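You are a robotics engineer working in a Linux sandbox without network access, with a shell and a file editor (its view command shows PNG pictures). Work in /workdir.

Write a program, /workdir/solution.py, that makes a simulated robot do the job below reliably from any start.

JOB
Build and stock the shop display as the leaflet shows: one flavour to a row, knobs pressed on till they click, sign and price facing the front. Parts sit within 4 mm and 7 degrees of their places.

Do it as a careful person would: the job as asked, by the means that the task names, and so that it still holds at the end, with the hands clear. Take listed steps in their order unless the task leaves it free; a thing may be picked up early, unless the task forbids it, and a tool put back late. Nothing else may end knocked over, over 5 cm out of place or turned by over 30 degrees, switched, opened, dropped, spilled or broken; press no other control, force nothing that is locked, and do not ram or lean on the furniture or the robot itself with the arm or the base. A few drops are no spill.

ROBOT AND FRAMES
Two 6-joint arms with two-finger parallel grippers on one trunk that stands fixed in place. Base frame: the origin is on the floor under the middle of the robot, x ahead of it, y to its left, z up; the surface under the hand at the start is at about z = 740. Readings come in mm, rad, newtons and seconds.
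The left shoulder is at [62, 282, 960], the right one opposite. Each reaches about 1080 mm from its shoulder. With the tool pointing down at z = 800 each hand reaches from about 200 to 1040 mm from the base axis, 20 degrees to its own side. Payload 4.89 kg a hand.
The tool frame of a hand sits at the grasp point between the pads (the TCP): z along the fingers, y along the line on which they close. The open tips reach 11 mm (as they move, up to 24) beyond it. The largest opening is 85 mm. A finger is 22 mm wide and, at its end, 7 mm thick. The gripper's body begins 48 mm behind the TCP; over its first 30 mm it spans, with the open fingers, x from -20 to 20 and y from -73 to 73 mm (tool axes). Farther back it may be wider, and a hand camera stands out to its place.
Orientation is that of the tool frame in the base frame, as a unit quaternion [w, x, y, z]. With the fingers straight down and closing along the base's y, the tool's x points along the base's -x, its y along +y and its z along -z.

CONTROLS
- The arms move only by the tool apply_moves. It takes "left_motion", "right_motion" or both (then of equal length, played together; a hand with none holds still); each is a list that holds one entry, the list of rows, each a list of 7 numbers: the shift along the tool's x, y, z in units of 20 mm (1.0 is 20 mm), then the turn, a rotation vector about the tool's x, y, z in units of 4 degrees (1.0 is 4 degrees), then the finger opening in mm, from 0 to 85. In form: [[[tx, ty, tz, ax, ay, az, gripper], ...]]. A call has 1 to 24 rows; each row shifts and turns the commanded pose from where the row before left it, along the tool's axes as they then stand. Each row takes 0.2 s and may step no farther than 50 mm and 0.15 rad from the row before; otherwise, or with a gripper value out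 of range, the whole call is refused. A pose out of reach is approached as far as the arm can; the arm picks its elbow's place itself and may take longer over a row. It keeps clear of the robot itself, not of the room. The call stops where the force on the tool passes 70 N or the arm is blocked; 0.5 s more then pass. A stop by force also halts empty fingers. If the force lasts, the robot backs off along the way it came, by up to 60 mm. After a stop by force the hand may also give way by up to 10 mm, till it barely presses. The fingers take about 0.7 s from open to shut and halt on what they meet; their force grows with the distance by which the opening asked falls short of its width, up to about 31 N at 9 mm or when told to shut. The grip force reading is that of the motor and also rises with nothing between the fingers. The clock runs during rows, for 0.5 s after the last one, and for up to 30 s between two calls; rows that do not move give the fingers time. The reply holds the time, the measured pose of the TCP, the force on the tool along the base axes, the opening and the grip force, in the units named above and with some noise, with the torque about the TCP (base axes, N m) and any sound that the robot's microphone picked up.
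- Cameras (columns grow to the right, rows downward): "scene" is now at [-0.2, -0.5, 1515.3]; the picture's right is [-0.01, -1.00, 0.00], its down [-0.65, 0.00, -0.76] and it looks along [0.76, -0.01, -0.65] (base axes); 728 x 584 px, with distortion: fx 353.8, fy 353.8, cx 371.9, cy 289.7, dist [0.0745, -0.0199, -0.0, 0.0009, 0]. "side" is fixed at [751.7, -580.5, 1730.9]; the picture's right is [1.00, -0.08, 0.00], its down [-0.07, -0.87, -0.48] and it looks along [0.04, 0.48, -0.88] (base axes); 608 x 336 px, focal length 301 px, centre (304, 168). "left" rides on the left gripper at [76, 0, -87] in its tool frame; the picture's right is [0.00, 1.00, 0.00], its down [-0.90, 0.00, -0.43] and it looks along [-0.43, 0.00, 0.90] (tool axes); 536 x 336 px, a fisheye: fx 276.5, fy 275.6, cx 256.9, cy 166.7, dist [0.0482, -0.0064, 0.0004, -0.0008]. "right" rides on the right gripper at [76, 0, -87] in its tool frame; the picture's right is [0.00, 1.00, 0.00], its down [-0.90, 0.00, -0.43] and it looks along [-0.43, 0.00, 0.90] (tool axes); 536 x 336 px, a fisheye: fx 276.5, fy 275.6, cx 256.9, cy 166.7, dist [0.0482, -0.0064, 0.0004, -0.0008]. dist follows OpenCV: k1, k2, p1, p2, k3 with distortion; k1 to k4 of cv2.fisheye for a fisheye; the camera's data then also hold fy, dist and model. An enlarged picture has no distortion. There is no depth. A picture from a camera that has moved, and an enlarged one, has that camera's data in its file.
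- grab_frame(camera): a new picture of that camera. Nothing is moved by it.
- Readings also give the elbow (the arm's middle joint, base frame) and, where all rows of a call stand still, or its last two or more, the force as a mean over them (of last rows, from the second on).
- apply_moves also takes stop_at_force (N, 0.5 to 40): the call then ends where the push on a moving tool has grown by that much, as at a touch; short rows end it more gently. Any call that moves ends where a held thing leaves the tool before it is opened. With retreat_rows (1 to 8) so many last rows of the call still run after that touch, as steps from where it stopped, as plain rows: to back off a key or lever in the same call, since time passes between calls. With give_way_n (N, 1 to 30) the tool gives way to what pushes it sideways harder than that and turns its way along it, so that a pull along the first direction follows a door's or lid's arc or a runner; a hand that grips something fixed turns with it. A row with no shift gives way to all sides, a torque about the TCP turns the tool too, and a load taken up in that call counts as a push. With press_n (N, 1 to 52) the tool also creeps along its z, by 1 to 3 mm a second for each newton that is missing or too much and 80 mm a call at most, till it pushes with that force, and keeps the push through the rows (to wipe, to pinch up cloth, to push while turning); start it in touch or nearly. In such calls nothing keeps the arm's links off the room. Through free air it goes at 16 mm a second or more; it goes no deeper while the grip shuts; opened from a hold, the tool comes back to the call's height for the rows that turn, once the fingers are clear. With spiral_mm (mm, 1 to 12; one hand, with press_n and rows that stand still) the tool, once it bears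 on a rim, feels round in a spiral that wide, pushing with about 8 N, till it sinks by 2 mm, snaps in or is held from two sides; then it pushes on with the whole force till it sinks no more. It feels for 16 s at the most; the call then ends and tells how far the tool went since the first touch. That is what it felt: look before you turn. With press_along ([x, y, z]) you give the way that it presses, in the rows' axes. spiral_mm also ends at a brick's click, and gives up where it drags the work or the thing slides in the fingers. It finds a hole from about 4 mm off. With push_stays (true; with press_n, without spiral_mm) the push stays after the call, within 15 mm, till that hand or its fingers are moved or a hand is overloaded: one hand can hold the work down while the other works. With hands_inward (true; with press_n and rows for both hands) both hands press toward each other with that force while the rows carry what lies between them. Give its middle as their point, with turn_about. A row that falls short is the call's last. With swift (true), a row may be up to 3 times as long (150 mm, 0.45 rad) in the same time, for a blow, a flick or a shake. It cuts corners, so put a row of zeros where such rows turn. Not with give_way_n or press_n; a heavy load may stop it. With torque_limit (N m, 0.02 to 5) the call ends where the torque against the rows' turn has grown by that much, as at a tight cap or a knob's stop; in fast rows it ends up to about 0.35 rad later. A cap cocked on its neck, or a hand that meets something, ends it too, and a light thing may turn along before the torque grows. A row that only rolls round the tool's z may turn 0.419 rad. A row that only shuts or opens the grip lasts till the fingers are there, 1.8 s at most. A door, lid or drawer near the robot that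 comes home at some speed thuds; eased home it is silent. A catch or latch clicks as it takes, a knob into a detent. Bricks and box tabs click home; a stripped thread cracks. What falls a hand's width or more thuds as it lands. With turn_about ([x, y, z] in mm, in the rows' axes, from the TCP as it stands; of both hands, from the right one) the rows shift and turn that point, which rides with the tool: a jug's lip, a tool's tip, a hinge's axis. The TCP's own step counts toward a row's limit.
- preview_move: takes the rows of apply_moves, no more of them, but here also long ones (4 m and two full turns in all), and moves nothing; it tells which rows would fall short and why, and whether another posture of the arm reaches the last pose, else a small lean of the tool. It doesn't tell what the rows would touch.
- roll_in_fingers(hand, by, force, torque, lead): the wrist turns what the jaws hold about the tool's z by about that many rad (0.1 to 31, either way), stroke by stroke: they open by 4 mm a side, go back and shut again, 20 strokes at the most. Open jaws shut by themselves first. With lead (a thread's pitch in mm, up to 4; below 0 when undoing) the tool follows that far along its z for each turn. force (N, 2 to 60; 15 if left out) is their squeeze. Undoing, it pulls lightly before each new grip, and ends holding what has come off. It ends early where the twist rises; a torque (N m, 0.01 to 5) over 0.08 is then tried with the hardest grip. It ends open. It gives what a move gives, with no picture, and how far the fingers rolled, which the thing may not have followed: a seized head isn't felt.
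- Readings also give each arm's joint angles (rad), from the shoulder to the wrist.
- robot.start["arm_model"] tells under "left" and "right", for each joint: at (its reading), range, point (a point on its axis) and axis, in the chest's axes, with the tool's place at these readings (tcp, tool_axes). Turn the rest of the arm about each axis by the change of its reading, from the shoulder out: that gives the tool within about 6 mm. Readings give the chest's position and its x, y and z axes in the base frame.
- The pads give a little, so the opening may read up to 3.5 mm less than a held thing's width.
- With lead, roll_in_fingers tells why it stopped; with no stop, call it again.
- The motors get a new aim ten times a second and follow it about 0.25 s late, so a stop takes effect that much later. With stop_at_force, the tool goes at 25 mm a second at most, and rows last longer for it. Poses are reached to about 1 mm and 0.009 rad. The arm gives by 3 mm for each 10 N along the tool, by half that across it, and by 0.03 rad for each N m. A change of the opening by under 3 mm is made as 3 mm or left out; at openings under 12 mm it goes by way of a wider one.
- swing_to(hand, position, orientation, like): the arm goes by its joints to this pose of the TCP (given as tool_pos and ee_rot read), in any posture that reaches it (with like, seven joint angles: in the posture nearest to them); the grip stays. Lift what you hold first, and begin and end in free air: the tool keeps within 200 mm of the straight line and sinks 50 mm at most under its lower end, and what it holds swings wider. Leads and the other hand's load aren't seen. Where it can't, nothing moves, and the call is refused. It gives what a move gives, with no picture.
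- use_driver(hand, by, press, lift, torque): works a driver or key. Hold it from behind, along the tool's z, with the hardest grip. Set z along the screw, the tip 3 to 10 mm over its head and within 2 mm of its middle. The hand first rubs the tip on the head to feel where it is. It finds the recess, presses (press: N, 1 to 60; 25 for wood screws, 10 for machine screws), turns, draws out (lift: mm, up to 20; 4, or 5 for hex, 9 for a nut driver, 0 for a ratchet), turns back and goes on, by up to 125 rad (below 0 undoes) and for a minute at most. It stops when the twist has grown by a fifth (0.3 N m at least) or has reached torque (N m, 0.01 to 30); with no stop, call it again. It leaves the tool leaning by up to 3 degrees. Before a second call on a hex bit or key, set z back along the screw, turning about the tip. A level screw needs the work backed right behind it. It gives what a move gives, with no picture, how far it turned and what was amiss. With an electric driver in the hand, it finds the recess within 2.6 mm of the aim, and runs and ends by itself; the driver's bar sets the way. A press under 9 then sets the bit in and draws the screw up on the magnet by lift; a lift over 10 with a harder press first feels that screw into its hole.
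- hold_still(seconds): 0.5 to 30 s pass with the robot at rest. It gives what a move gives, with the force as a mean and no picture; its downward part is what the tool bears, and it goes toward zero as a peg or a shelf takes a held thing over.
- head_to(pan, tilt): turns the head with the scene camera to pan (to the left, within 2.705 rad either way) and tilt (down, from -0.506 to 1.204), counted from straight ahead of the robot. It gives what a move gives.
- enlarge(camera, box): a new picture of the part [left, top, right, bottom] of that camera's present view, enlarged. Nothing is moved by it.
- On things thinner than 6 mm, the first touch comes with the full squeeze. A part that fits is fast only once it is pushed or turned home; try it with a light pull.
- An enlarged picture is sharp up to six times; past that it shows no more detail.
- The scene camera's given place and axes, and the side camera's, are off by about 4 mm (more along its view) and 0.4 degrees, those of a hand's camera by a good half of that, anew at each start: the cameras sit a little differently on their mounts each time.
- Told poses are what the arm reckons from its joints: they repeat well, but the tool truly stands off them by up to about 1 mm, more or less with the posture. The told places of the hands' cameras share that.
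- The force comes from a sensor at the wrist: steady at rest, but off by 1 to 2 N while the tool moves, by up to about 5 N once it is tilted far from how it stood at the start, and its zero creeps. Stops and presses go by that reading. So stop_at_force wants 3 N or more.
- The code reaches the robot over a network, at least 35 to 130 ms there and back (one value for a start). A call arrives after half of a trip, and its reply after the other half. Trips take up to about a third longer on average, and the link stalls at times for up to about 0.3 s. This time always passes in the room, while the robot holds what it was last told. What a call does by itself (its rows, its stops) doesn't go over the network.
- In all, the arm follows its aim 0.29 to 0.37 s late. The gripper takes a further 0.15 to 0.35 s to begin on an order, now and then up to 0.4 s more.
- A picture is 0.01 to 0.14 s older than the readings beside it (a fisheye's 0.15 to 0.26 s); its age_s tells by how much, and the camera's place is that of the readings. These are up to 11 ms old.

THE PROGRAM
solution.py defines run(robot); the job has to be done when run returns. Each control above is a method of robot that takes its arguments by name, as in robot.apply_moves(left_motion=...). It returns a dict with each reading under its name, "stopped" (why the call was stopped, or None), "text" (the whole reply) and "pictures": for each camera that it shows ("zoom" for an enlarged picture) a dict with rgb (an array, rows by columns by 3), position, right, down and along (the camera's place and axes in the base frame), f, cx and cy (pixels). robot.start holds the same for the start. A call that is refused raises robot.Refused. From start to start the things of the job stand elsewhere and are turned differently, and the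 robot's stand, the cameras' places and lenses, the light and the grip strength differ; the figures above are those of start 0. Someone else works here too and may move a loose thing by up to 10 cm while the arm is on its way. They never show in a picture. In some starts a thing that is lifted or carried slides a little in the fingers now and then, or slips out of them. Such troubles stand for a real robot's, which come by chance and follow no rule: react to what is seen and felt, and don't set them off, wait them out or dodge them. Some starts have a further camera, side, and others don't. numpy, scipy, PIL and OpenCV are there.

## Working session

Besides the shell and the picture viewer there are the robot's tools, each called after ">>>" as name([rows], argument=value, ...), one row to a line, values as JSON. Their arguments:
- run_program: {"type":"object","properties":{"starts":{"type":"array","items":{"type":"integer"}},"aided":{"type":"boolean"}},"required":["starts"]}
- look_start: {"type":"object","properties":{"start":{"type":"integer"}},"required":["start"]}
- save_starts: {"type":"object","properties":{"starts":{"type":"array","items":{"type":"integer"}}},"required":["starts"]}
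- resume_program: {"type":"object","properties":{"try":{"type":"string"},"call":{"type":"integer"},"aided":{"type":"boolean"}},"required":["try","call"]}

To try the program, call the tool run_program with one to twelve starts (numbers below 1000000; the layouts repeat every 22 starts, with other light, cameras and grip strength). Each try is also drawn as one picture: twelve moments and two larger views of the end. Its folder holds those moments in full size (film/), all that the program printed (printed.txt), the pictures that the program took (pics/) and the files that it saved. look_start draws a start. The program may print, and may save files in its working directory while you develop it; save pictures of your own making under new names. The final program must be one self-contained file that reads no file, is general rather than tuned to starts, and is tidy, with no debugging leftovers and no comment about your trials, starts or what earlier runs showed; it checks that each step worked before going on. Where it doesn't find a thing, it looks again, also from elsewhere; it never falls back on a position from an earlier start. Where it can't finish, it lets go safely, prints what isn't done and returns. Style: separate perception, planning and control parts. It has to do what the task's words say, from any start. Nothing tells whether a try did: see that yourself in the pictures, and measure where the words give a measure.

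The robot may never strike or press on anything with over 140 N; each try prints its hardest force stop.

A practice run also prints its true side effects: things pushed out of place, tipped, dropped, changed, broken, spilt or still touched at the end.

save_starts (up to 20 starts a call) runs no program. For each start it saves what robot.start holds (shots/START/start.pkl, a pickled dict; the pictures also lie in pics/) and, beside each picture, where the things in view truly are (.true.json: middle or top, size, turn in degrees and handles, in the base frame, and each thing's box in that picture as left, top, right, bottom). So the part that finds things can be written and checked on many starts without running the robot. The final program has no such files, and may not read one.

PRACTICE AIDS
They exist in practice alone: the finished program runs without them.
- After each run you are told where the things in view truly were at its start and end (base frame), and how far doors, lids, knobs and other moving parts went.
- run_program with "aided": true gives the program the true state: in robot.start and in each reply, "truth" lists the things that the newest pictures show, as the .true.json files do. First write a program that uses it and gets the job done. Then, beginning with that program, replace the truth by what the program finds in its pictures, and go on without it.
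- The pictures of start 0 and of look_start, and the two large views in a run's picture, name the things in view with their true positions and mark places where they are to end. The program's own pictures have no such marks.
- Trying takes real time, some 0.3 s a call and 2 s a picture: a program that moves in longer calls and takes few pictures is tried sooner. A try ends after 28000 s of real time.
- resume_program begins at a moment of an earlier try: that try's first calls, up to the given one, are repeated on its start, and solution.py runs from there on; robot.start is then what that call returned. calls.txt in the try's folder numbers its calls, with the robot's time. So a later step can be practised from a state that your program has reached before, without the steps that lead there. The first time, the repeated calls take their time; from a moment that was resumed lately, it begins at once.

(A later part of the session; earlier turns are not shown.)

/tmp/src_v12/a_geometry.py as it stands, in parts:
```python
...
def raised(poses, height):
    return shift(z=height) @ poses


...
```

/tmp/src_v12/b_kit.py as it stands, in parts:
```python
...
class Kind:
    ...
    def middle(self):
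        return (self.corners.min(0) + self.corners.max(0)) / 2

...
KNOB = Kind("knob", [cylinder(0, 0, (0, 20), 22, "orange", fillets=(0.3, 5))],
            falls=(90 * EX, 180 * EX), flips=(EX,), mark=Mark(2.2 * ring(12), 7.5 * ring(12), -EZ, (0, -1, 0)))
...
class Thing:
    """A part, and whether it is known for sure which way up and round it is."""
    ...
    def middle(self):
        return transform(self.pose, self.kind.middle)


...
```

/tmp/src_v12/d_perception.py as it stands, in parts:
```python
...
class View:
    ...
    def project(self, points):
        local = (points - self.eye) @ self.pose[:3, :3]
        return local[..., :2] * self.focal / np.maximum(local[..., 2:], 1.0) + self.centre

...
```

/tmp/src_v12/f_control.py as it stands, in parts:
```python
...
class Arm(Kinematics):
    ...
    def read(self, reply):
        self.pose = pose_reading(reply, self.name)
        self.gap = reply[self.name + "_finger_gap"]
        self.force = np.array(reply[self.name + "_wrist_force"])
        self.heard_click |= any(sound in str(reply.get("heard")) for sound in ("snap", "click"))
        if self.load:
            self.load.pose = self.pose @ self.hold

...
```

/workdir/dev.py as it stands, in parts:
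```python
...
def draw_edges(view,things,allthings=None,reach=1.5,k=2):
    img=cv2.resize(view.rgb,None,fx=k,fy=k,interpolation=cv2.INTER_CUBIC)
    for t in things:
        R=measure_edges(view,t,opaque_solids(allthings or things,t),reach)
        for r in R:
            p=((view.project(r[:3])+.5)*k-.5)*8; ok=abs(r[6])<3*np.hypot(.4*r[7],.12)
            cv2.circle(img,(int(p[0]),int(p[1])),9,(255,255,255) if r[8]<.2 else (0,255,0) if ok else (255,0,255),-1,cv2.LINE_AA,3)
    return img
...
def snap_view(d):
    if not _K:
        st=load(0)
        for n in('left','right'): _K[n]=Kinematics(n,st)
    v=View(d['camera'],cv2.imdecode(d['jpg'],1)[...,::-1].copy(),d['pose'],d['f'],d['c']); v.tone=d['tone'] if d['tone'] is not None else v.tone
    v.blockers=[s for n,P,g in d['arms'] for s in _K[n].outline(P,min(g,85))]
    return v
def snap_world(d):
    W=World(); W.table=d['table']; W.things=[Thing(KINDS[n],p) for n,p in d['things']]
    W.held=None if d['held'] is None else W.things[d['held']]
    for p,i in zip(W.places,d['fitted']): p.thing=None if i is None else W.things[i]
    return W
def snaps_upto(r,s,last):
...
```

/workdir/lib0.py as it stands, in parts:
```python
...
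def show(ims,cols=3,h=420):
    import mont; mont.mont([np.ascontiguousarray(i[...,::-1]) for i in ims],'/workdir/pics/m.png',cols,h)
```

View /workdir/pics/m.png

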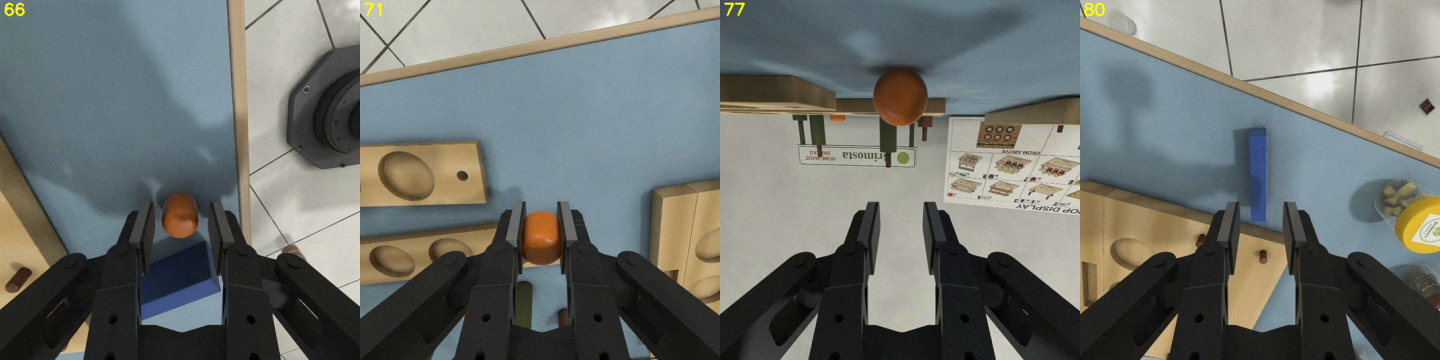

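```bash
cd /workdir && python3 - <<'E'
import glob,re,numpy as np
for f in sorted(glob.glob('runs/0[234]*/log.txt')):
    if int(f[5:8])<23: continue
    L=open(f).read().splitlines(); grp=[]
    def flush():
        global grp
        if grp:
            b=max(grp,key=lambda g:g[2])
            if b[2]>.45 and (np.hypot(*b[3][3:5])>9): print(f[5:-8],b[0],b[1],b[2],b[3],'first',grp[0][2],len(grp))
        grp=[]
    for l in L:
        m=re.match(r'(\d+)\s+fit (.*) (\S+) (\d+) \[(.*)\]',l)
        if m and int(m[4])>=20: 
            if grp and grp[-1][1]!=m[2]: flush()
            grp.append((m[1],m[2],float(m[3]),[float(x) for x in m[5].split()]))
        elif not m: flush()
    flush()
E
cat src/f_control.py | sed -n 1,125p; H=700 C=1 python3 - <<'E'
from dev import *
S=snaps_upto(40,311,100); d=S[71]; v=snap_view(d); W=snap_world(d); t=W.held; ims=[]
for dz in (0,-6,6):
    t2=Thing(KNOB,raised(t.pose,dz)); e=draw_edges(v,[t2],[t2],1.5,3); p=(v.project(t.middle())*3).astype(int); ims.append(np.clip(e[p[1]-230:p[1]+230,p[0]-200:p[0]+200]*2.,0,255).astype(np.uint8))
show(ims,3,460)
E
```

```text
024_start229 1048 brown tub 0.72 [-7.6, -6.3, 3.4, -7.9, 9.6, -0.1] first 0.71 8
025_start238 1096 brown tub 0.72 [-1.6, 7.4, -0.0, 9.2, 1.5, 0.1] first 0.66 8
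027_start239 1069 price block 0.87 [-4.9, 0.9, 7.6, -0.3, 10.3, 0.2] first 0.71 7
027_start239 1180 price block 0.93 [-6.1, -4.2, 6.2, -9.7, 7.1, 0.4] first 0.63 8
027_start239 1251 price block 0.91 [-2.2, -0.6, 0.5, -0.5, 12.3, -0.2] first 0.66 6
027_start249 1005 brown tub 0.71 [5.8, 4.4, -1.7, 5.6, -7.2, -0.1] first 0.67 8
029_start261 1005 header sign 0.85 [0.1, 0.5, 0.1, -4.2, -11.2, -0.5] first 0.44 19
029_start261 1124 brown tub 0.82 [6.8, 2.9, 0.9, 3.5, -8.3, -0.1] first 0.79 8
030_start7 1376 yellow tub 0.76 [10.6, -0.2, -7.7, -0.4, 9.3, 0.1] first 0.66 7
034_start288 1228 brown tub 0.83 [-8.5, -0.8, 0.6, -1.3, 10.8, 0.3] first 0.81 8
038_start316 1545 brown tub 0.8 [6.8, 3.6, 0.2, 4.4, -8.2, 0.0] first 0.75 8
040_start311 176 knob 0.73 [24.5, 1.2, -18.7, 0.6, 79.9, -0.6] first 0.14 7
040_start311 901 knob 0.76 [0.3, 1.0, -10.8, 0.1, 23.8, 0.4] first 0.63 7


# ======================================================================================
# Control: the arms
# ======================================================================================

class Trouble(Exception):
    """A step did not go as it should."""


def pose_reading(reply, name):
    rotation = Rotation.from_quat(np.roll(reply[name + "_ee_rot"], -1))
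    return make_pose(reply[name + "_tool_pos"], rotation.as_matrix())


class Arm(Kinematics):
    """Drives one arm and keeps its commanded pose, its readings and what it holds."""

    def __init__(self, robot, name):
        super().__init__(name, robot.start)
        self.robot = robot
        self.load = self.hold = self.firm_hold = self.load_width = None
        self.heard_click = False
        self.read(robot.start)
        self.command, self.opening = self.pose, FULL_OPENING

    def read(self, reply):
        self.pose = pose_reading(reply, self.name)
        self.gap = reply[self.name + "_finger_gap"]
        self.force = np.array(reply[self.name + "_wrist_force"])
        self.heard_click |= any(sound in str(reply.get("heard")) for sound in ("snap", "click"))
        if self.load:
            self.load.pose = self.pose @ self.hold

    def solids(self):
        return self.outline(self.pose, min(self.gap, FULL_OPENING))

    def play(self, poses, rest=0, **options):
        """Commands the poses, a row each, and then some rows at rest; returns the last reply."""
        poses = list(poses)
        poses += (poses[-1:] or [self.command]) * rest
        for first in range(0, len(poses), 24):
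            batch = poses[first:first + 24]
            steps = inverse(np.array([self.command] + batch[:-1])) @ np.array(batch)
            rows = np.c_[steps[:, :3, 3] / 20, rotvec_of(steps) / (4 * DEG), np.full(len(batch), self.opening)]
            reply = self.robot.apply_moves(**{self.name + "_motion": [rows.tolist()]}, **options)
            self.read(reply)
            self.command = self.pose if reply["stopped"] or "press_n" in options else batch[-1]
            trace(self, reply, options)  #D
            if self.load and (abs(self.gap - self.load_width) > 4 or "left the tool" in str(reply["stopped"])):
                raise Trouble(f"the {self.load.kind.name} slipped in the fingers")
            if reply["stopped"]:
                break
        error = inverse(self.command) @ self.pose
        if rest > 1 and length(self.force) < 6 and (length(error[:3, 3]) > 3 or length(rotvec_of(error)) > 0.02):
            note("adrift", error[:3, 3], rotvec_of(error) / DEG)  #D
            self.command = self.pose  # at rest in free air the hand is where the robot's own aim is
        return reply

    def travel(self, waypoints):
        """Goes through free air along the waypoints, easing in and out, and at sharp bends too."""
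        fine = np.vstack([self.coordinates(self.command), along_path(waypoints, 3.0, 0.009)])
        ways = np.diff(fine[:, :3], axis=0)
        bends = np.flatnonzero(angle_between(ways[:-1], ways[1:]) > 50 * DEG) + 1
        picks, speed = [0], 0
        for end in [*bends, len(fine) - 1]:
            while left := end - picks[-1]:
                speed = min(speed + 4, 13, int(np.sqrt(6 * left)) + 1, left)
                picks.append(picks[-1] + speed)
        reply = self.play(tool_poses(fine[picks[1:]]), rest=2)
        if reply["stopped"]:
            raise Trouble(f"the {self.name} arm stopped: {reply['stopped']}")

    def glide(self, motion, step, rest=0, **options):
        """Moves the commanded pose by a small motion, given in the base frame, in rows of a given length."""
        start, end = self.command, motion @ self.command
        rotvec, way = rotvec_of(motion), (end - start)[:3, 3]
        count = int(max(length(way) / step, length(rotvec) / 0.04)) + 1
        poses = [shift(*way * part) @ turn(rotvec * part, start[:3, 3]) @ start
                 for part in np.arange(1, count + 1) / count]
        return self.play(poses, rest, **options)

    def settle(self, goal, marks=((0, 0, 15),), tolerance=0.4, tries=5):
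        """Brings marks that ride with the tool to where they are at the goal, going by the readings."""
        marks, wanted = np.array(marks, float), transform(goal, marks)
        for attempt in range(tries):
            error = length(transform(self.pose, marks) - wanted).max()
            if error < tolerance * (1 + 0.25 * attempt):
                break
            motion = goal @ inverse(self.pose)
            if attempt:
                middle = transform(self.pose, marks).mean(0)
                rotvec = rotvec_of(motion) * 0.7 * (len(marks) > 1)
                motion = shift(*0.7 * (wanted.mean(0) - middle)) @ turn(rotvec, middle)
            reply = self.glide(motion, 10.0, rest=1)
            if reply["stopped"]:
                raise Trouble(f"the {self.name} arm stopped: {reply['stopped']}")
        note("settle", attempt, (transform(self.pose, marks) - wanted).ravel())  #D

    def rise(self, height, step=12.0):
        level = self.command[2, 3] + height
        for _ in range(2):
            if abs(level - self.command[2, 3]) > 3:
                self.glide(shift(z=level - self.command[2, 3]), step, rest=2)

    def feel_down(self, depth, force, step=2.5):
        """Goes straight down, but no farther than to a touch; tells whether it touched."""
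        return bool(self.glide(shift(z=-depth), step, rest=2, stop_at_force=force)["stopped"])

    def press_down(self, force, **options):
        return self.play([], rest=8, press_n=force, press_along=(-self.pose[2, :3]).tolist(), **options)

    def set_fingers(self, opening):
        opening, before = float(np.clip(opening, 0, FULL_OPENING)), self.opening
        self.opening = opening
        if opening != before:
            self.play([], rest=3)

    def take(self, thing, hold):
        self.load, self.hold, self.firm_hold, self.load_width = thing, hold, hold, self.gap
        thing.pose = self.pose @ hold

    def let_go(self, opening):
        self.load = None
        self.set_fingers(opening)
```

View /workdir/pics/m.png

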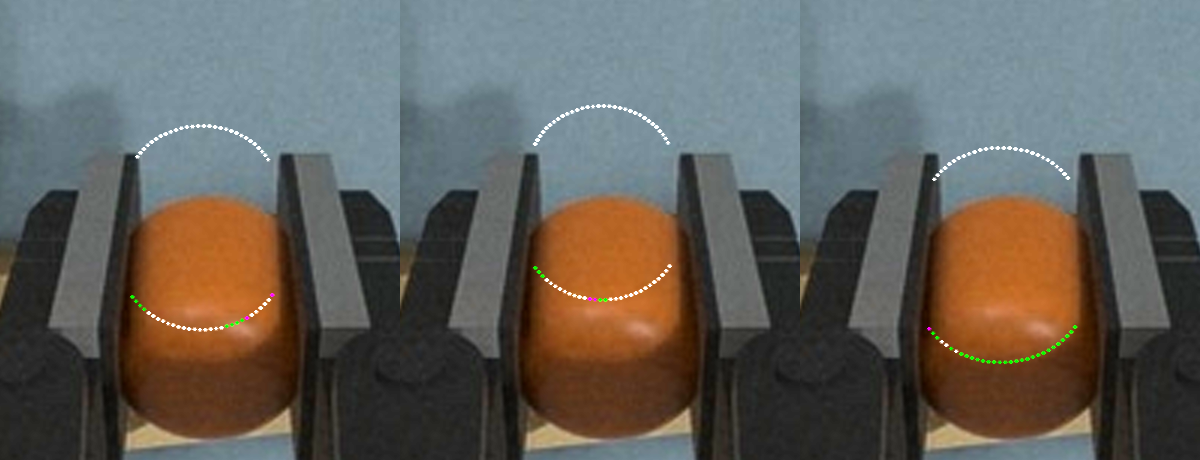

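```bash
cd /workdir && ls && wc -l src/*.py && grep -n "def fit_held" -A75 src/d_world.py
```

```text
build.py
dev.py
ed.py
ev.py
exp
final_v1.py
idevents.pkl
keep_v1.py
lg.py
lib0.py
mkexp.py
mont.py
pics
runs
shots
solution.py
src
start0
sv.py
tr.py
worlds
   236 src/a_geometry.py
   226 src/b_kit.py
   118 src/c_robot.py
   551 src/d_perception.py
   465 src/d_world.py
   524 src/e_planning.py
   125 src/f_control.py
   557 src/g_job.py
    65 src/z_debug.py
  2867 total
414:    def fit_held(self, views, tool):
415-        """Fits the part in a hand; tells whether it was seen, and whether it has slid."""
416-        closing = unit(tool[:3, 1] * (1, 1, 0))
417-        frame = make_pose(transform(tool, EZ * 14), np.c_[np.cross(closing, EZ), closing, EZ])
418-        twists = np.array([0, -12, 12]) / self.held.kind.size.max()
419-        guesses = [(shift(), GRIPPED_DOUBT, 0.0), (shift(z=-6), SLID_DOUBT, 0.14), (shift(z=-12), SLID_DOUBT, 0.17)]
420-        guesses += [(turn(EY * angle), TWISTED_DOUBT, 0.18) for angle in twists] + [(shift(z=4), SLID_DOUBT, 0.2)]
421-        if self.held.kind in (SHELF, SIGN):
422-            guesses += [(shift(x), TWISTED_DOUBT, 0.2) for x in sorted(range(-55, 56, 10), key=abs)]
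423-        number, agreement = self.fit_anew(views, self.held, frame, guesses)
424-        return agreement > (0.68 if self.held.kind.period else 0.45), bool(number)
425-
426-    def fit_placed(self, views, thing):
427-        """Fits a part that should be in its place; tells whether it was seen, and whether it surely sits."""
428-        frame = make_pose(thing.pose[:3, 3], self.base.pose[:3, :3])
429-        motions = [shift(), shift(z=5), shift(z=11)] + [shift(*(6 * way + 7 * EZ)) for way in ring(4)]
430-        guesses = [(shift(), SEATED_DOUBT, 0.0)] + [(motion, FREE_DOUBT, 0.11) for motion in motions]
431-        number, agreement = self.fit_anew(views, thing, frame, guesses, thing.pose[2, 3] - 2)
432-        return number is not None, number == 0 and agreement > 0.84
433-
434-    def in_place(self, thing, place):
435-        distance, angle = misfit(thing.kind, thing.pose, self.base.pose @ place.pose)
436-        if distance < 30: note("seated", place.name, distance, angle / DEG, (inverse(self.base.pose @ place.pose) @ thing.pose)[:3, 3])  #D
437-        return distance < 3.2 and angle < 5 * DEG
438-
439-    def landed_in(self, place):
440-        """A loose part that happens to sit right in a place, or None."""
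441-        return first_of(thing for thing in self.loose(place.kind) if self.in_place(thing, place))
442-
443-    def display_stands(self, view):
444-        """Whether the head's view shows the display where it is thought to be."""
445-        things = [Thing(thing.kind, thing.pose) for thing in self.display()]
446-        unknown = Unknown(things, self.base.pose, FLAT_DOUBT)
447-        fit_edges([view], [unknown], things + self.others(*self.display()), 5.0)
448-        return unknown.borne_out and misfit(BASE, things[0].pose, self.base.pose)[0] < 4
449-
450-    def find_display(self, view):
451-        """Looks for the display around where it last stood; tells whether it was found."""
452-        things, pose = self.display(), self.base.pose
453-        solids = [solid.moved(inverse(pose)) for solid in solids_of(things)]
454-        matcher = self.matcher(view, Kind("display", solids, 2 * np.pi), things)
455-        match = matcher.search(circle(pose[:, 3], 150))
456-        if not match.good:
457-            return False
458-        found = min((match.pose, match.pose @ turn(EZ * np.pi)), key=lambda option: misfit(BASE, option, pose)[1])
459-        self.move_display(found)
460-        return self.fit_display([view], 8.0)
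461-
462-    def move_display(self, pose):
463-        motion = on_table(pose) @ inverse(self.base.pose)
464-        for thing in self.display():
465-            thing.pose = motion @ thing.pose
```

```bash
cd /workdir && grep -n "def free_hand" -B2 -A45 src/*.py | cut -c1-170; grep -n "def inspect" -A50 src/*.py | cut -c1-170; grep -n "def strays" -A60 src/*.py | cut -c1-170
```

```text
src/g_job.py-374-            raise Trouble("the base is not where it was drawn")
src/g_job.py-375-
src/g_job.py:376:    def free_hand(self, arm, right_here):
src/g_job.py-377-        """After a trouble: stands what the hand still holds on a free spot or right here, or notes that it is lost."""
src/g_job.py-378-        thing, arm.load = arm.load, None
src/g_job.py-379-        arm.play([], rest=6)
src/g_job.py-380-        if arm.gap > 3:
src/g_job.py-381-            arm.take(thing, arm.hold)
src/g_job.py-382-            arm.rise(max(TABLE + 170 - arm.pose[2, 3], 10))
src/g_job.py-383-            if not right_here and (transfer := self.planner.drop_off(arm)):
src/g_job.py-384-                self.put_down(transfer)
src/g_job.py-385-                return
src/g_job.py-386-            arm.feel_down(arm.pose[2, 3] - TABLE, 5.0, 5.0)
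src/g_job.py-387-            self.release(arm)
src/g_job.py-388-        else:
src/g_job.py-389-            self.world.held = None
src/g_job.py-390-            arm.rise(25)
src/g_job.py-391-        self.world.forget(thing, fallen=True)
src/g_job.py-392-
src/g_job.py-393-
src/g_job.py-394-# ======================================================================================
src/g_job.py-395-# Control: the job
src/g_job.py-396-# ======================================================================================
src/g_job.py-397-
src/g_job.py-398-class Job:
src/g_job.py-399-    """Carries out the leaflet's steps in their order, and takes up the thread after a trouble."""
src/g_job.py-400-
src/g_job.py-401-    PATIENCE = 30  # moves that may pass without one more part in its place
src/g_job.py-402-
src/g_job.py-403-    def __init__(self, robot):
src/g_job.py-404-        self.scout = Scout(robot)
src/g_job.py-405-        self.handler = Handler(self.scout)
src/g_job.py-406-        self.setbacks, self.last_setback = (Trouble, robot.Refused, ValueError, cv2.error), None
src/g_job.py-407-        self.arms, self.world, self.planner = self.scout.arms, self.scout.world, self.scout.planner
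src/g_job.py-408-        self.calibrated = self.checked = False
src/g_job.py-409-        self.shaken = False  # whether a part has fallen or slid since the display was last looked over
src/g_job.py-410-        self.base_goal = None
src/g_job.py-411-
src/g_job.py-412-    def put_aside(self, transfer):
src/g_job.py-413-        self.handler.pick(transfer)
src/g_job.py-414-        self.handler.put_down(transfer)
src/g_job.py-415-        self.planner.moved_aside.append(transfer.thing)
src/g_job.py-416-
src/g_job.py-417-    def base_is_handy(self):
src/g_job.py-418-        pose = self.world.base.pose
src/g_job.py-419-        if self.base_goal is not None and misfit(BASE, pose, self.base_goal)[0] < 15:
src/g_job.py-420-            return misfit(BASE, pose, self.base_goal)[1] < 5 * DEG
src/g_job.py-421-        return self.planner.stretch(pose[None])[0] < 1 and abs(wrap(yaw_of(pose) + np.pi / 2)) < 12 * DEG
--
src/g_job.py-503-            self.fill(place)
src/g_job.py-504-
src/g_job.py:505:    def free_hands(self, troubles):
src/g_job.py-506-        for arm in self.arms:
src/g_job.py-507-            if arm.load:
src/g_job.py-508-                self.handler.free_hand(arm, right_here=troubles > 3)
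src/g_job.py-509-
src/g_job.py-510-    def recover(self, troubles):
src/g_job.py-511-        self.shaken |= bool(self.world.fitted()) and (self.world.upset or any(arm.load for arm in self.arms))
src/g_job.py-512-        self.free_hands(troubles)
src/g_job.py-513-        for arm in self.arms:
src/g_job.py-514-            if troubles > 1 and arm.pose[2, 3] < TABLE + 200:
src/g_job.py-515-                arm.rise(30)
src/g_job.py-516-        if self.calibrated and (troubles > 1 or self.world.missing()):
src/g_job.py-517-            self.scout.survey()
src/g_job.py-518-
src/g_job.py-519-    def attempt(self, action, *arguments):
src/g_job.py-520-        """Carries out an action; tells whether it went without trouble."""
src/g_job.py-521-        try:
src/g_job.py-522-            action(*arguments)
src/g_job.py-523-        except self.setbacks as setback:
src/g_job.py-524-            note("TROUBLE", setback, "" if isinstance(setback, Trouble) else __import__("traceback").format_exc())  #D
src/g_job.py-525-            self.last_setback = setback
src/g_job.py-526-            return False
src/g_job.py-527-        return True
src/g_job.py-528-
src/g_job.py-529-    def work(self):
src/g_job.py-530-        most, idle, troubles = 0, 0, 0
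src/g_job.py-531-        while not self.checked and idle < self.PATIENCE and self.scout.vain_surveys < 4:
src/g_job.py-532-            ready = not troubles or self.attempt(self.recover, troubles)
src/g_job.py-533-            troubles = 0 if ready and self.attempt(self.next_move) else troubles + 1
src/g_job.py-534-            fitted = len(self.world.fitted())
src/g_job.py-535-            most, idle = max(most, fitted), 0 if fitted > most else idle + 1
src/g_job.py-536-
src/g_job.py-537-    def finish(self):
src/g_job.py-538-        """Lets go, clears the hands away and prints whatever isn't done."""
src/g_job.py-539-        reason = self.last_setback
src/g_job.py-540-        for troubles in range(2, 6):
src/g_job.py-541-            if self.attempt(self.free_hands, troubles) and self.attempt(self.scout.park, *self.arms):
src/g_job.py-542-                break
src/g_job.py-543-        places = self.world.places
src/g_job.py-544-        undone = [place.name + " not in its place" for place in places if not place.thing]
src/g_job.py-545-        undone += [place.name + " not heard to click" for place in places
src/g_job.py-546-                   if place.kind is KNOB and place.thing and not place.clicked]
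src/g_job.py-547-        if undone or not self.checked:
src/g_job.py-548-            print("Not done:", ", ".join(undone) or "the last check", f"(last trouble: {reason})")
src/g_job.py-549-        else:
src/g_job.py-550-            print("The display is built and stocked.")
src/g_job.py:82:    def inspect(self, thing):
src/g_job.py-83-        """Makes sure which way up and round a part is; one that turns up at one spot again is taken as it seems."""
src/g_job.py-84-        if any(length(thing.middle() - point) < 10 for point in self.puzzling):
src/g_job.py-85-            thing.sure = True
src/g_job.py-86-        elif not self.identify(thing.middle(), [thing.kind], thing):
src/g_job.py-87-            self.world.upset = True
src/g_job.py-88-            self.puzzling.append(thing.middle())
src/g_job.py-89-            raise Trouble(f"the {thing.kind.name} is not seen from close by")
src/g_job.py-90-
src/g_job.py-91-    def sweep(self):
src/g_job.py-92-        """Views of the table from the hands, one after another, for as long as parts are missing."""
src/g_job.py-93-        middle = self.world.table.mean(0)
src/g_job.py-94-        for (x, yaw), y in itertools.product(((100, 0), (-170, 0), (160, 70), (-60, -70)), (0, -330, 330)):
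src/g_job.py-95-            target = np.r_[middle + (x, y), TABLE]
src/g_job.py-96-            arm = self.arms_by_nearness(target)[0]
src/g_job.py-97-            if self.world.missing() and (view := self.look_at(arm, target, 380, yaw * DEG)):
src/g_job.py-98-                yield view
src/g_job.py-99-
src/g_job.py-100-    def find_base(self, overview):
src/g_job.py-101-        """Finds the base and, roughly, the parts around it."""
src/g_job.py-102-        world = self.world
src/g_job.py-103-        world.things, world.table = [], find_table(overview)
src/g_job.py-104-        for view in itertools.chain([overview], self.sweep()):
src/g_job.py-105-            if seen := sight_base(view, world.table):
src/g_job.py-106-                world.things = [Thing(BASE, on_table(seen.pose))]
src/g_job.py-107-                if view is overview:
src/g_job.py-108-                    self.eyes.line_up(overview, seen.pose, world.base.pose)
src/g_job.py-109-                else:
src/g_job.py-110-                    world.find_missing(overview)
src/g_job.py-111-            world.find_missing(view)
src/g_job.py-112-            if world.base:
src/g_job.py-113-                return world.base
src/g_job.py-114-        raise Trouble("the base is not to be seen")
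src/g_job.py-115-
src/g_job.py-116-    def calibrate(self):
src/g_job.py-117-        """Tunes the cameras on the base, and finds the table and the parts."""
src/g_job.py-118-        self.park(*self.arms)
src/g_job.py-119-        overview = self.eyes.overview()
src/g_job.py-120-        base = self.find_base(overview)
src/g_job.py-121-        views = [view for arm, yaw in itertools.product(self.arms, (-60, 0, 60))
src/g_job.py-122-                 if (view := self.look_at(arm, base.middle(), 300, yaw * DEG))]
src/g_job.py-123-        if not self.eyes.calibrate(base, overview, views):
src/g_job.py-124-            raise Trouble("the cameras don't agree on the base")
src/g_job.py-125-        self.world.things, self.world.table = [base], find_table(overview)
src/g_job.py-126-        for view in [overview] + views:
src/g_job.py-127-            self.world.find_missing(view)
src/g_job.py-128-
src/g_job.py-129-    def lost_kinds(self):
src/g_job.py-130-        return [kind for kind in self.world.missing() if kind in PARTS]
src/g_job.py-131-
src/g_job.py-132-    def track_down(self, view):
src/d_world.py:210:    def strays(self, view):
src/d_world.py-211-        """Points where a view shows something unknown, first those with the colours of the missing parts."""
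src/d_world.py-212-        rows, columns = np.indices(view.rgb.shape[:2])
src/d_world.py-213-        ground = view.on_level(np.c_[columns.ravel(), rows.ravel()], TABLE)
src/d_world.py-214-        over_work = (inside_by(self.table, ground) > 8).reshape(rows.shape) | view.outline(solids_of(self.display()))
src/d_world.py-215-        known = self.covered(view, margin=8.0) | view.outline(solids_of(self.loose(LEAFLET)), 8.0)
src/d_world.py-216-        strange = over_work & ~known & (view.chances["table"] < 0.3) & (view.rgb.max(-1) > 0)
src/d_world.py-217-        strange = cv2.morphologyEx(strange.astype(np.uint8), cv2.MORPH_OPEN, np.ones((4, 4), np.uint8))
src/d_world.py-218-        count, patches, _, centres = cv2.connectedComponentsWithStats(strange)
src/d_world.py-219-        colours = {colour for kind in self.missing() for colour in kind.solids[0].colours}
src/d_world.py-220-        weights = np.bincount(patches.ravel(), (0.2 + view.chance(colours)).ravel())
src/d_world.py-221-        found = []
src/d_world.py-222-        for patch in range(1, count):
src/d_world.py-223-            ray = view.on_level(centres[[patch] * 40], TABLE + np.linspace(170, 14, 40)[:, None])
src/d_world.py-224-            free = clearance(solids_of(self.things), ray[:, None], np.array([8.0])) > 0
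src/d_world.py-225-            point = ray[max(np.cumprod(free).sum() - 1, 0)]
src/d_world.py-226-            found.append((weights[patch] * (length(point - view.eye) / view.focal) ** 2, point))
src/d_world.py-227-        return [point for area, point in sorted(found, key=lambda stray: -stray[0]) if area > 90]
src/d_world.py-228-
src/d_world.py-229-    def resting_poses(self, matchers, point):
src/d_world.py-230-        """The likeliest poses for a part near a point: resting on a surface, or in the place that is next."""
src/d_world.py-231-        kind, place = matchers[0].kind, self.next_place()
src/d_world.py-232-        region, levels = circle(point, 45 + kind.size.max() / 4), self.levels()
src/d_world.py-233-        heights = {round(height) for outline, height in levels if inside_by(outline, point) > -40}
src/d_world.py-234-        options = []
src/d_world.py-235-        for rest in kind.rests:
src/d_world.py-236-            matches = [matcher.search(region, raised(rest, height)) for height in heights for matcher in matchers]
src/d_world.py-237-            rated = [(appearance(matchers, match.pose), match.pose) for match in matches if match.good]
src/d_world.py-238-            options += sorted(rated, key=lambda option: -option[0])[:2 + (len(heights) > 2)]
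src/d_world.py-239-        poses = [pose for looks, pose in options if looks > max(option[0] for option in options) - 0.3]
src/d_world.py-240-        if place and place.kind is kind and length((point - self.goal(place)[:3, 3])[:2]) < 50 + kind.size.max() / 2:
src/d_world.py-241-            poses += [raised(self.goal(place), height) for height in (0, place.depth / 2, place.depth)]
src/d_world.py-242-        return poses
src/d_world.py-243-
src/d_world.py-244-    def try_pose(self, views, matchers, thing, doubt):
src/d_world.py-245-        """Fits a thing from the pose that it is given; tells how well the views then bear it out, or 0."""
src/d_world.py-246-        unknown = Unknown([thing], make_pose(thing.middle()), doubt)
src/d_world.py-247-        fit_edges(views, [unknown], self.things, 4.0)
src/d_world.py-248-        looks = appearance(matchers, thing.pose)
src/d_world.py-249-        note("  lies", thing.kind.name, thing.middle(), thing.pose[2, 2], unknown.agreement, unknown.count, looks, mark_shows(views, thing))  #D
src/d_world.py-250-        if not unknown.borne_out or looks < 0.35 or not self.has_room(thing):
src/d_world.py-251-            return 0.0
src/d_world.py-252-        return unknown.agreement + looks + self.likelihood(views, thing)
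src/d_world.py-253-
src/d_world.py-254-    def identify(self, views, head_view, point, kind, hints=()):
src/d_world.py-255-        """How well the views bear out a part of a kind near a point, lying any way, and that part or None."""
src/d_world.py-256-        matchers, from_head = [self.matcher(view, kind) for view in views], self.matcher(head_view, kind)
src/d_world.py-257-        starts, best = self.resting_poses(matchers, point) + list(hints), (1.15, None)
src/d_world.py-258-        if any(from_head.judge(pose).good for start in starts for pose in kind.twins(start)):
src/d_world.py-259-            matchers.append(from_head)
src/d_world.py-260-        guesses = [guess for start in starts
src/d_world.py-261-                   for guess in ((start, FLAT_DOUBT, 0.0), (tumble(matchers, start), FREE_DOUBT, 0.14))]
src/d_world.py-262-        if kind is SHELF:
src/d_world.py-263-            guesses += [(pose, FREE_DOUBT, 0.05) for pose in shelves_by_pockets(views + [head_view], point)
src/d_world.py-264-                        if self.has_room(Thing(kind, pose))][:3]
src/d_world.py-265-        for guess, doubt, handicap in guesses:
src/d_world.py-266-            for pose in kind.twins(guess):
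src/d_world.py-267-                thing = Thing(kind, pose)
src/d_world.py-268-                merit = self.try_pose(views, matchers, thing, doubt) - handicap
src/d_world.py-269-                if merit > best[0]:
src/d_world.py-270-                    best = (merit, Thing(kind, self.settled(kind, thing.pose)))
```

```bash
cd /workdir && cat src/g_job.py | sed -n 1,375p | cut -c1-170
```

```text
# ======================================================================================
# Control: getting about and looking around
# ======================================================================================

class Scout:
    """Moves the hands through free air and keeps the knowledge of the table up to date."""

    def __init__(self, robot):
        self.arms = [Arm(robot, name) for name in ("left", "right")]
        self.eyes = Eyes(robot, self.arms)
        self.world = World()
        self.planner = Planner(self.world, self.arms)
        self.dismissed = []  # points that looked odd from afar but held no part
        self.puzzling = []  # points where a part seemed to be but a close look didn't bear it out
        self.vain_surveys = 0

    def move(self, arm, goal):
        path = self.planner.route(arm, arm.command, goal, max(arm.gap, arm.opening), arm.load, arm.hold)
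        if path is None:
            raise Trouble(f"no free way for the {arm.name} arm")
        arm.travel(path)

    def park(self, *arms):
        for arm in arms:
            if length((arm.pose - parking_pose(arm))[:3, 3]) > 20:
                self.move(arm, parking_pose(arm))

    def go(self, arm, goal):
        """Takes an arm, with what it holds, to a pose, once the other is out of the way."""
        self.park(*(other for other in self.arms if other is not arm))
        self.move(arm, goal)

    def arms_by_nearness(self, point):
        return sorted(self.arms, key=lambda arm: length(arm.shoulder - point))

    def look_at(self, arm, target, distance, yaw=0.0):
        """A view of a point from a hand, at about that distance, or None if the hand can't get there."""
        for tool in (viewpoint(arm, target, distance + more, yaw) for more in (0, 45, 90)):
            if tool is not None and hand_gaps(arm, tool[None], FULL_OPENING, self.planner.obstacles())[0] > 20:
                self.go(arm, tool)
                arm.set_fingers(FULL_OPENING)
                return self.eyes.from_hand(arm)
        return None

    def look_around(self, target, distance):
        """Close views of a point from two sides, as far as the hands get there."""
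        views = []
        for arm, yaw in itertools.product(self.arms_by_nearness(target), (-55, 55, 0, -110, 110)):
            if len(views) < 2:
                views += filter(None, [self.look_at(arm, target, distance, yaw * DEG)])
        return views

    def face_mark(self, thing, distance):
        """A view of a part from the side that its mark faces, or None."""
        target, options = thing.middle(), []
        for arm, yaw in itertools.product(self.arms_by_nearness(target), sorted(range(-150, 151, 30), key=abs)):
            if (tool := viewpoint(arm, target, distance, yaw * DEG)) is not None:
                options.append((thing.kind.mark.facing(thing.pose, (tool @ CAMERA_IN_TOOL)[:3, 3]), arm, yaw * DEG))
        return first_of(self.look_at(arm, target, distance, yaw)
                        for facing, arm, yaw in sorted(options, key=lambda option: -option[0]) if facing > 0.5)

    def identify(self, point, kinds, instead_of=None):
        """Looks at a point from close by and takes note of the part that lies there; tells if there is one."""
        world, size = self.world, max(kind.size.max() for kind in kinds)
        head_view = self.eyes.from_head(point + (60 + size / 2) * lattice((-1, 1), (-1, 1), (0, 0.5)))
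        views = self.look_around(point, 210 + 0.4 * size)
        world.things, hints = world.others(instead_of), [instead_of.pose] if instead_of else []
        options = [world.identify(views, head_view, point, kind, hints) for kind in kinds if views]
        _, thing = max(options, key=lambda option: option[0], default=(0, None))
        note("identified", *((thing.kind.name, "up %.2f" % thing.pose[2, 2], thing.middle()) if thing else (None, point)))  #D
        if thing is None:
            return False
        world.things.append(thing)
        self.planner.moved_aside += [thing] * self.planner.moved_aside.count(instead_of)
        if (mark := thing.kind.mark) and max(mark.facing(thing.pose, view.eye) for view in views) < 0.7:
            if view := self.face_mark(thing, 230):
                world.check_side(view, thing)
        return True

    def inspect(self, thing):
        """Makes sure which way up and round a part is; one that turns up at one spot again is taken as it seems."""
        if any(length(thing.middle() - point) < 10 for point in self.puzzling):
            thing.sure = True
        elif not self.identify(thing.middle(), [thing.kind], thing):
            self.world.upset = True
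            self.puzzling.append(thing.middle())
            raise Trouble(f"the {thing.kind.name} is not seen from close by")

    def sweep(self):
        """Views of the table from the hands, one after another, for as long as parts are missing."""
        middle = self.world.table.mean(0)
        for (x, yaw), y in itertools.product(((100, 0), (-170, 0), (160, 70), (-60, -70)), (0, -330, 330)):
            target = np.r_[middle + (x, y), TABLE]
            arm = self.arms_by_nearness(target)[0]
            if self.world.missing() and (view := self.look_at(arm, target, 380, yaw * DEG)):
                yield view

    def find_base(self, overview):
        """Finds the base and, roughly, the parts around it."""
        world = self.world
        world.things, world.table = [], find_table(overview)
        for view in itertools.chain([overview], self.sweep()):
            if seen := sight_base(view, world.table):
                world.things = [Thing(BASE, on_table(seen.pose))]
                if view is overview:
                    self.eyes.line_up(overview, seen.pose, world.base.pose)
                else:
                    world.find_missing(overview)
            world.find_missing(view)
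            if world.base:
                return world.base
        raise Trouble("the base is not to be seen")

    def calibrate(self):
        """Tunes the cameras on the base, and finds the table and the parts."""
        self.park(*self.arms)
        overview = self.eyes.overview()
        base = self.find_base(overview)
        views = [view for arm, yaw in itertools.product(self.arms, (-60, 0, 60))
                 if (view := self.look_at(arm, base.middle(), 300, yaw * DEG))]
        if not self.eyes.calibrate(base, overview, views):
            raise Trouble("the cameras don't agree on the base")
        self.world.things, self.world.table = [base], find_table(overview)
        for view in [overview] + views:
            self.world.find_missing(view)

    def lost_kinds(self):
        return [kind for kind in self.world.missing() if kind in PARTS]

    def track_down(self, view):
        """Takes a close look at what a view leaves unexplained, as long as parts are missing."""
        for _ in range(4):
            points = [point for point in self.world.strays(view)
                      if all(length((point - other)[:2]) > 25 for other in self.dismissed)] if self.lost_kinds() else []
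            if not points:
                return
            self.world.upset = True
            if not self.identify(points[0], self.lost_kinds()):
                self.dismissed.append(points[0])

    def survey(self):
        """Looks over the table from the head and, as long as parts are missing, from the hands."""
        world = self.world
        self.park(*self.arms)
        view = self.eyes.overview()
        if not world.display_stands(view) and not world.find_display(view):
            raise Trouble("the display is not to be seen")
        world.check_loose(view)
        self.track_down(view)
        place = world.next_place()
        if world.upset and place and place.kind in self.lost_kinds():
            self.identify(transform(world.goal(place), place.kind.middle), [place.kind])
        for view in self.sweep():
            world.check_loose(view)
            self.track_down(view)
        if self.lost_kinds():
            self.dismissed, self.vain_surveys = [], self.vain_surveys + 1
        else:
            world.upset, self.vain_surveys = False, 0


# ======================================================================================
# Control: handling the parts
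# ======================================================================================

class Handler:
    """Picks parts up, and puts them down or into their places."""

    def __init__(self, scout):
        self.scout, self.eyes, self.world, self.planner = scout, scout.eyes, scout.world, scout.planner

    def check_target(self, arm, thing, tolerance):
        """Whether a look from the hand shows a part where it was expected, or None if it doesn't tell."""
        expected = thing.pose
        if thing.kind is SIGN:
            span = thing.middle() + lattice((-200, 200), (-200, 200), (-60, 60))
            self.world.check_loose(self.eyes.from_head(span), thing)
            if np.all(np.less(misfit(SIGN, thing.pose, expected), (4, DEG))):
                thing.pose = expected
        view, from_head = self.eyes.from_hand(arm), thing.pose
        if thing.kind is BASE:
            seen = self.world.fit_display([view])
            self.world.check_loose(view)
        else:
            seen = thing in self.world.check_loose(view, thing) or (thing in self.world.things and None)
        if thing.kind is SIGN and thing.upright:  # its ends are out of the hand's view
            thing.pose = thing.pose @ shift((inverse(thing.pose) @ from_head)[0, 3])
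        distance, angle = misfit(thing.kind, thing.pose, expected)
        return seen and bool(distance < tolerance and angle < 12 * DEG)

    def grasp(self, transfer):
        """Closes the fingers on a part; returns its pose in the tool's frame."""
        arm, thing, grip = transfer.arm, transfer.thing, transfer.grip
        name, lift = thing.kind.name, lift_height(thing.kind)
        relative = inverse(thing.pose) @ transfer.start
        opening = arm.opening = min(grip.width + transfer.spare_opening, FULL_OPENING)
        self.scout.go(arm, raised(transfer.start @ grip.tool, lift))
        if self.check_target(arm, thing, 12) is False:
            raise Trouble(f"the {name} is not where it was")
        tool = thing.pose @ relative @ grip.tool
        if hand_gaps(arm, tool[None], opening, self.planner.obstacles(thing))[0] < 0.3:
            raise Trouble(f"no room to take the {name}")
        arm.settle(raised(tool, lift), tolerance=1.0, tries=1)
        if arm.feel_down(lift - 2, 7.0, 5.0) or self.check_target(arm, thing, 3.5) is False:
            arm.rise(tool[2, 3] + lift - arm.pose[2, 3])
            self.check_target(arm, thing, 0)
            raise Trouble(f"the {name} has moved")
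        arm.settle(thing.pose @ relative @ grip.tool, tolerance=0.7, tries=2)
        hold = inverse(arm.pose) @ thing.pose @ relative
        arm.set_fingers(0)
        note("gripped", name, arm.gap, hold[:3, 3] - inverse(grip.tool)[:3, 3])  #D
        if not grip.width - 5 < arm.gap < grip.width + 3:
            arm.set_fingers(opening)
            arm.rise(lift)
            if thing.kind is not BASE:
                self.world.forget(thing, fallen=True)
            raise Trouble(f"the fingers missed the {name}")
        return shift(y=-transform(hold @ grip.tool, EZ * 15)[1]) @ hold

    def pick(self, transfer):
        self.planner.tried.append((transfer.arm, transfer.grip))
        transfer.arm.take(transfer.thing, self.grasp(transfer))
        self.planner.tried.clear()
        self.world.held = transfer.thing
        transfer.arm.rise(lift_height(transfer.thing.kind))

    def check_hold(self, arm, views):
        """Finds how the part sits in the fingers."""
        arm.load.pose = arm.pose @ arm.firm_hold
        seen, slid = self.world.fit_held(views, arm.pose)
        if not seen:
            raise Trouble(f"the {arm.load.kind.name} is not seen in the fingers")
        arm.hold = inverse(arm.pose) @ arm.load.pose
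        if slid:
            arm.firm_hold = arm.hold

    def release(self, arm):
        lift = lift_height(arm.load.kind)
        self.world.held = None
        arm.let_go(arm.load_width + RELEASE_GAP)
        arm.rise(lift, 10.0)

    def put_down(self, transfer):
        """Stands the held part on the table."""
        arm, thing, lift = transfer.arm, transfer.thing, lift_height(transfer.thing.kind)
        self.scout.go(arm, raised(transfer.end @ transfer.grip.tool, lift))
        if self.world.fit_held([self.eyes.from_hand(arm)], arm.pose)[0]:
            arm.hold = inverse(arm.pose) @ thing.pose
        arm.settle(raised(transfer.end, lift - 10) @ inverse(arm.hold), tolerance=1.0, tries=1)
        if not arm.feel_down(lift - 18, 8.0, 5.0):
            arm.feel_down(20, 5.0, 2.0)
        self.release(arm)
        thing.pose = shift(*(thing.pose - transfer.end)[:2, 3]) @ transfer.end
        thing.sure = transfer.start[2, 2] > 0.8 and thing.upright
        if not self.check_target(arm, thing, 12) and thing in self.world.things:
            thing.sure = False

    def views_of(self, arm, kind):
        """The hand's view and, for the long parts, the head's as well."""
        if kind not in (SHELF, SIGN):
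            return [self.eyes.from_hand(arm)]
        span = self.world.display_span(150 if kind is SHELF else 250)
        return [self.eyes.from_hand(arm, 215), self.eyes.from_head(span)]

    def align(self, arm, place, twist, height):
        """Looks, and brings the held part to a height above its place; returns how far off it was."""
        world = self.world
        views = self.views_of(arm, place.kind)
        if not world.fit_display(views) and not world.find_display(views[0]):
            raise Trouble("the display is not where it was")
        world.fit_seated(views, [support.thing for support in place.supports])
        self.check_hold(arm, views)
        goal = world.goal(place) @ twist
        ends = np.outer((-PEG_X, PEG_X) if place.kind in (SHELF, SIGN) else (0,), EX)
        off = length(transform(raised(goal, height), ends) - transform(arm.load.pose, ends)).max()
        above = arm.load.pose[2, 3] - goal[2, 3]
        if length((goal - arm.load.pose)[:2, 3]) > 12:
            self.scout.move(arm, raised(goal @ inverse(arm.hold), max(above, lift_height(place.kind))))
            return off
        if above > height + 5:
            arm.glide(raised(goal, above) @ inverse(arm.load.pose), 10.0)
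            if arm.feel_down(above - height, 8.0, 5.0):
                arm.rise(8)
                return off
        arm.settle(raised(goal, height) @ inverse(arm.hold), transform(arm.hold, ends))
        return off

    def insert(self, arm, place, twist):
        """Lowers the held part into its place till it rests there."""
        hover, tight = place.depth + 4, place.kind is KNOB
        for attempt in range(4):
            for _ in range(4):
                if self.align(arm, place, twist, hover) < 2.5:
                    break
            level = self.world.goal(place)[2, 3]
            arm.feel_down(hover + 6, 6.0, 2.0)
            short = arm.load.pose[2, 3] - level
            note("insert", place.name, short, arm.force)  #D
            if 2.5 < short < hover and (attempt or tight):
                arm.press_down(9.0, spiral_mm=4.0)
                short = arm.load.pose[2, 3] - level
                note("spiral", short)  #D
            if -3 < short < (4 if attempt or tight else 2.5):
                return
            arm.rise(max(hover - short, 5))
        raise Trouble(f"the {place.name} doesn't go in")

    def push_knob(self, arm, knob, stance):
        """Presses a knob home with the tips of the shut fingers."""
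        tool = turn(swing(stance[:3, 2], -EZ), stance[:3, 3]) @ stance
        if arm.slack(raised(tool[None], LIFT))[0] < 5:
            tool = stance.copy()
        tool[:3, 3] = transform(knob.pose, EZ * KNOB.size[2]) - tool[:3, 2] * tip_reach(0)
        self.scout.go(arm, raised(tool, 50))
        arm.set_fingers(0)
        if arm.feel_down(60, 6.0, 4.0):
            arm.press_down(45.0)
        note("push", arm.heard_click)  #D
        arm.rise(LIFT)
        arm.set_fingers(FULL_OPENING / 2)

    def check_seat(self, arm, thing, expected):
        """Finds where a part has come to rest, from more sides if in doubt; tells whether it was seen."""
        views = self.views_of(arm, thing.kind)
        self.world.fit_display(views)
        thing.pose = expected
        seen, sure = self.world.fit_placed(views, thing)
        if not sure:
            thing.pose = expected
            views = self.scout.look_around(thing.middle(), 230 + 0.4 * thing.kind.size.max())
            seen, _ = self.world.fit_placed(self.world.lined_up(views), thing)
        return seen

    def fit(self, transfer, place):
        """Takes a part to its place and checks that it sits there."""
        arm, thing, world = transfer.arm, transfer.thing, self.world
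        twist = inverse(world.goal(place)) @ transfer.end
        self.pick(transfer)
        self.scout.go(arm, raised(world.goal(place) @ twist @ transfer.grip.tool, lift_height(thing.kind)))
        arm.heard_click = False
        self.insert(arm, place, twist)
        if place.kind is KNOB:
            arm.press_down(32.0)
            note("press", arm.heard_click, arm.load.pose[2, 3] - world.goal(place)[2, 3], arm.force)  #D
        self.release(arm)
        seen = self.check_seat(arm, thing, world.goal(place) @ twist)
        if place.kind is KNOB and seen and not arm.heard_click and length((thing.pose - world.goal(place))[:2, 3]) < 3:
            self.push_knob(arm, thing, transfer.end @ transfer.grip.tool)
            seen = self.check_seat(arm, thing, world.goal(place) @ twist)
        if place.kind is KNOB and arm.heard_click:
            thing.pose, place.clicked = world.goal(place), True
        elif not seen:
            world.forget(thing, fallen=True)
            raise Trouble(f"the {place.name} is not seen in its place")
        elif not world.in_place(thing, place):
            raise Trouble(f"the {place.name} doesn't sit right")
        place.thing = thing

    def slide_base(self, transfer):
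        """Pinches the base between two pockets and draws it over the table."""
        arm, world = transfer.arm, self.world
        self.grasp(transfer)
        hold = inverse(arm.pose) @ world.base.pose
        track = self.planner.base_track(transfer.end) @ inverse(world.base.pose) @ arm.command
        rows = along_path([arm.coordinates(pose) for pose in track], 5.0, 0.025)
        arm.play(tool_poses(rows), rest=2, stop_at_force=20.0)
        world.move_display(arm.pose @ hold)
        arm.set_fingers(transfer.grip.width + transfer.spare_opening)
        arm.rise(LIFT)
        view = self.eyes.from_hand(arm)
        if not world.fit_display([view], 10.0) and not world.find_display(view):
            raise Trouble("the base is not where it was drawn")
```

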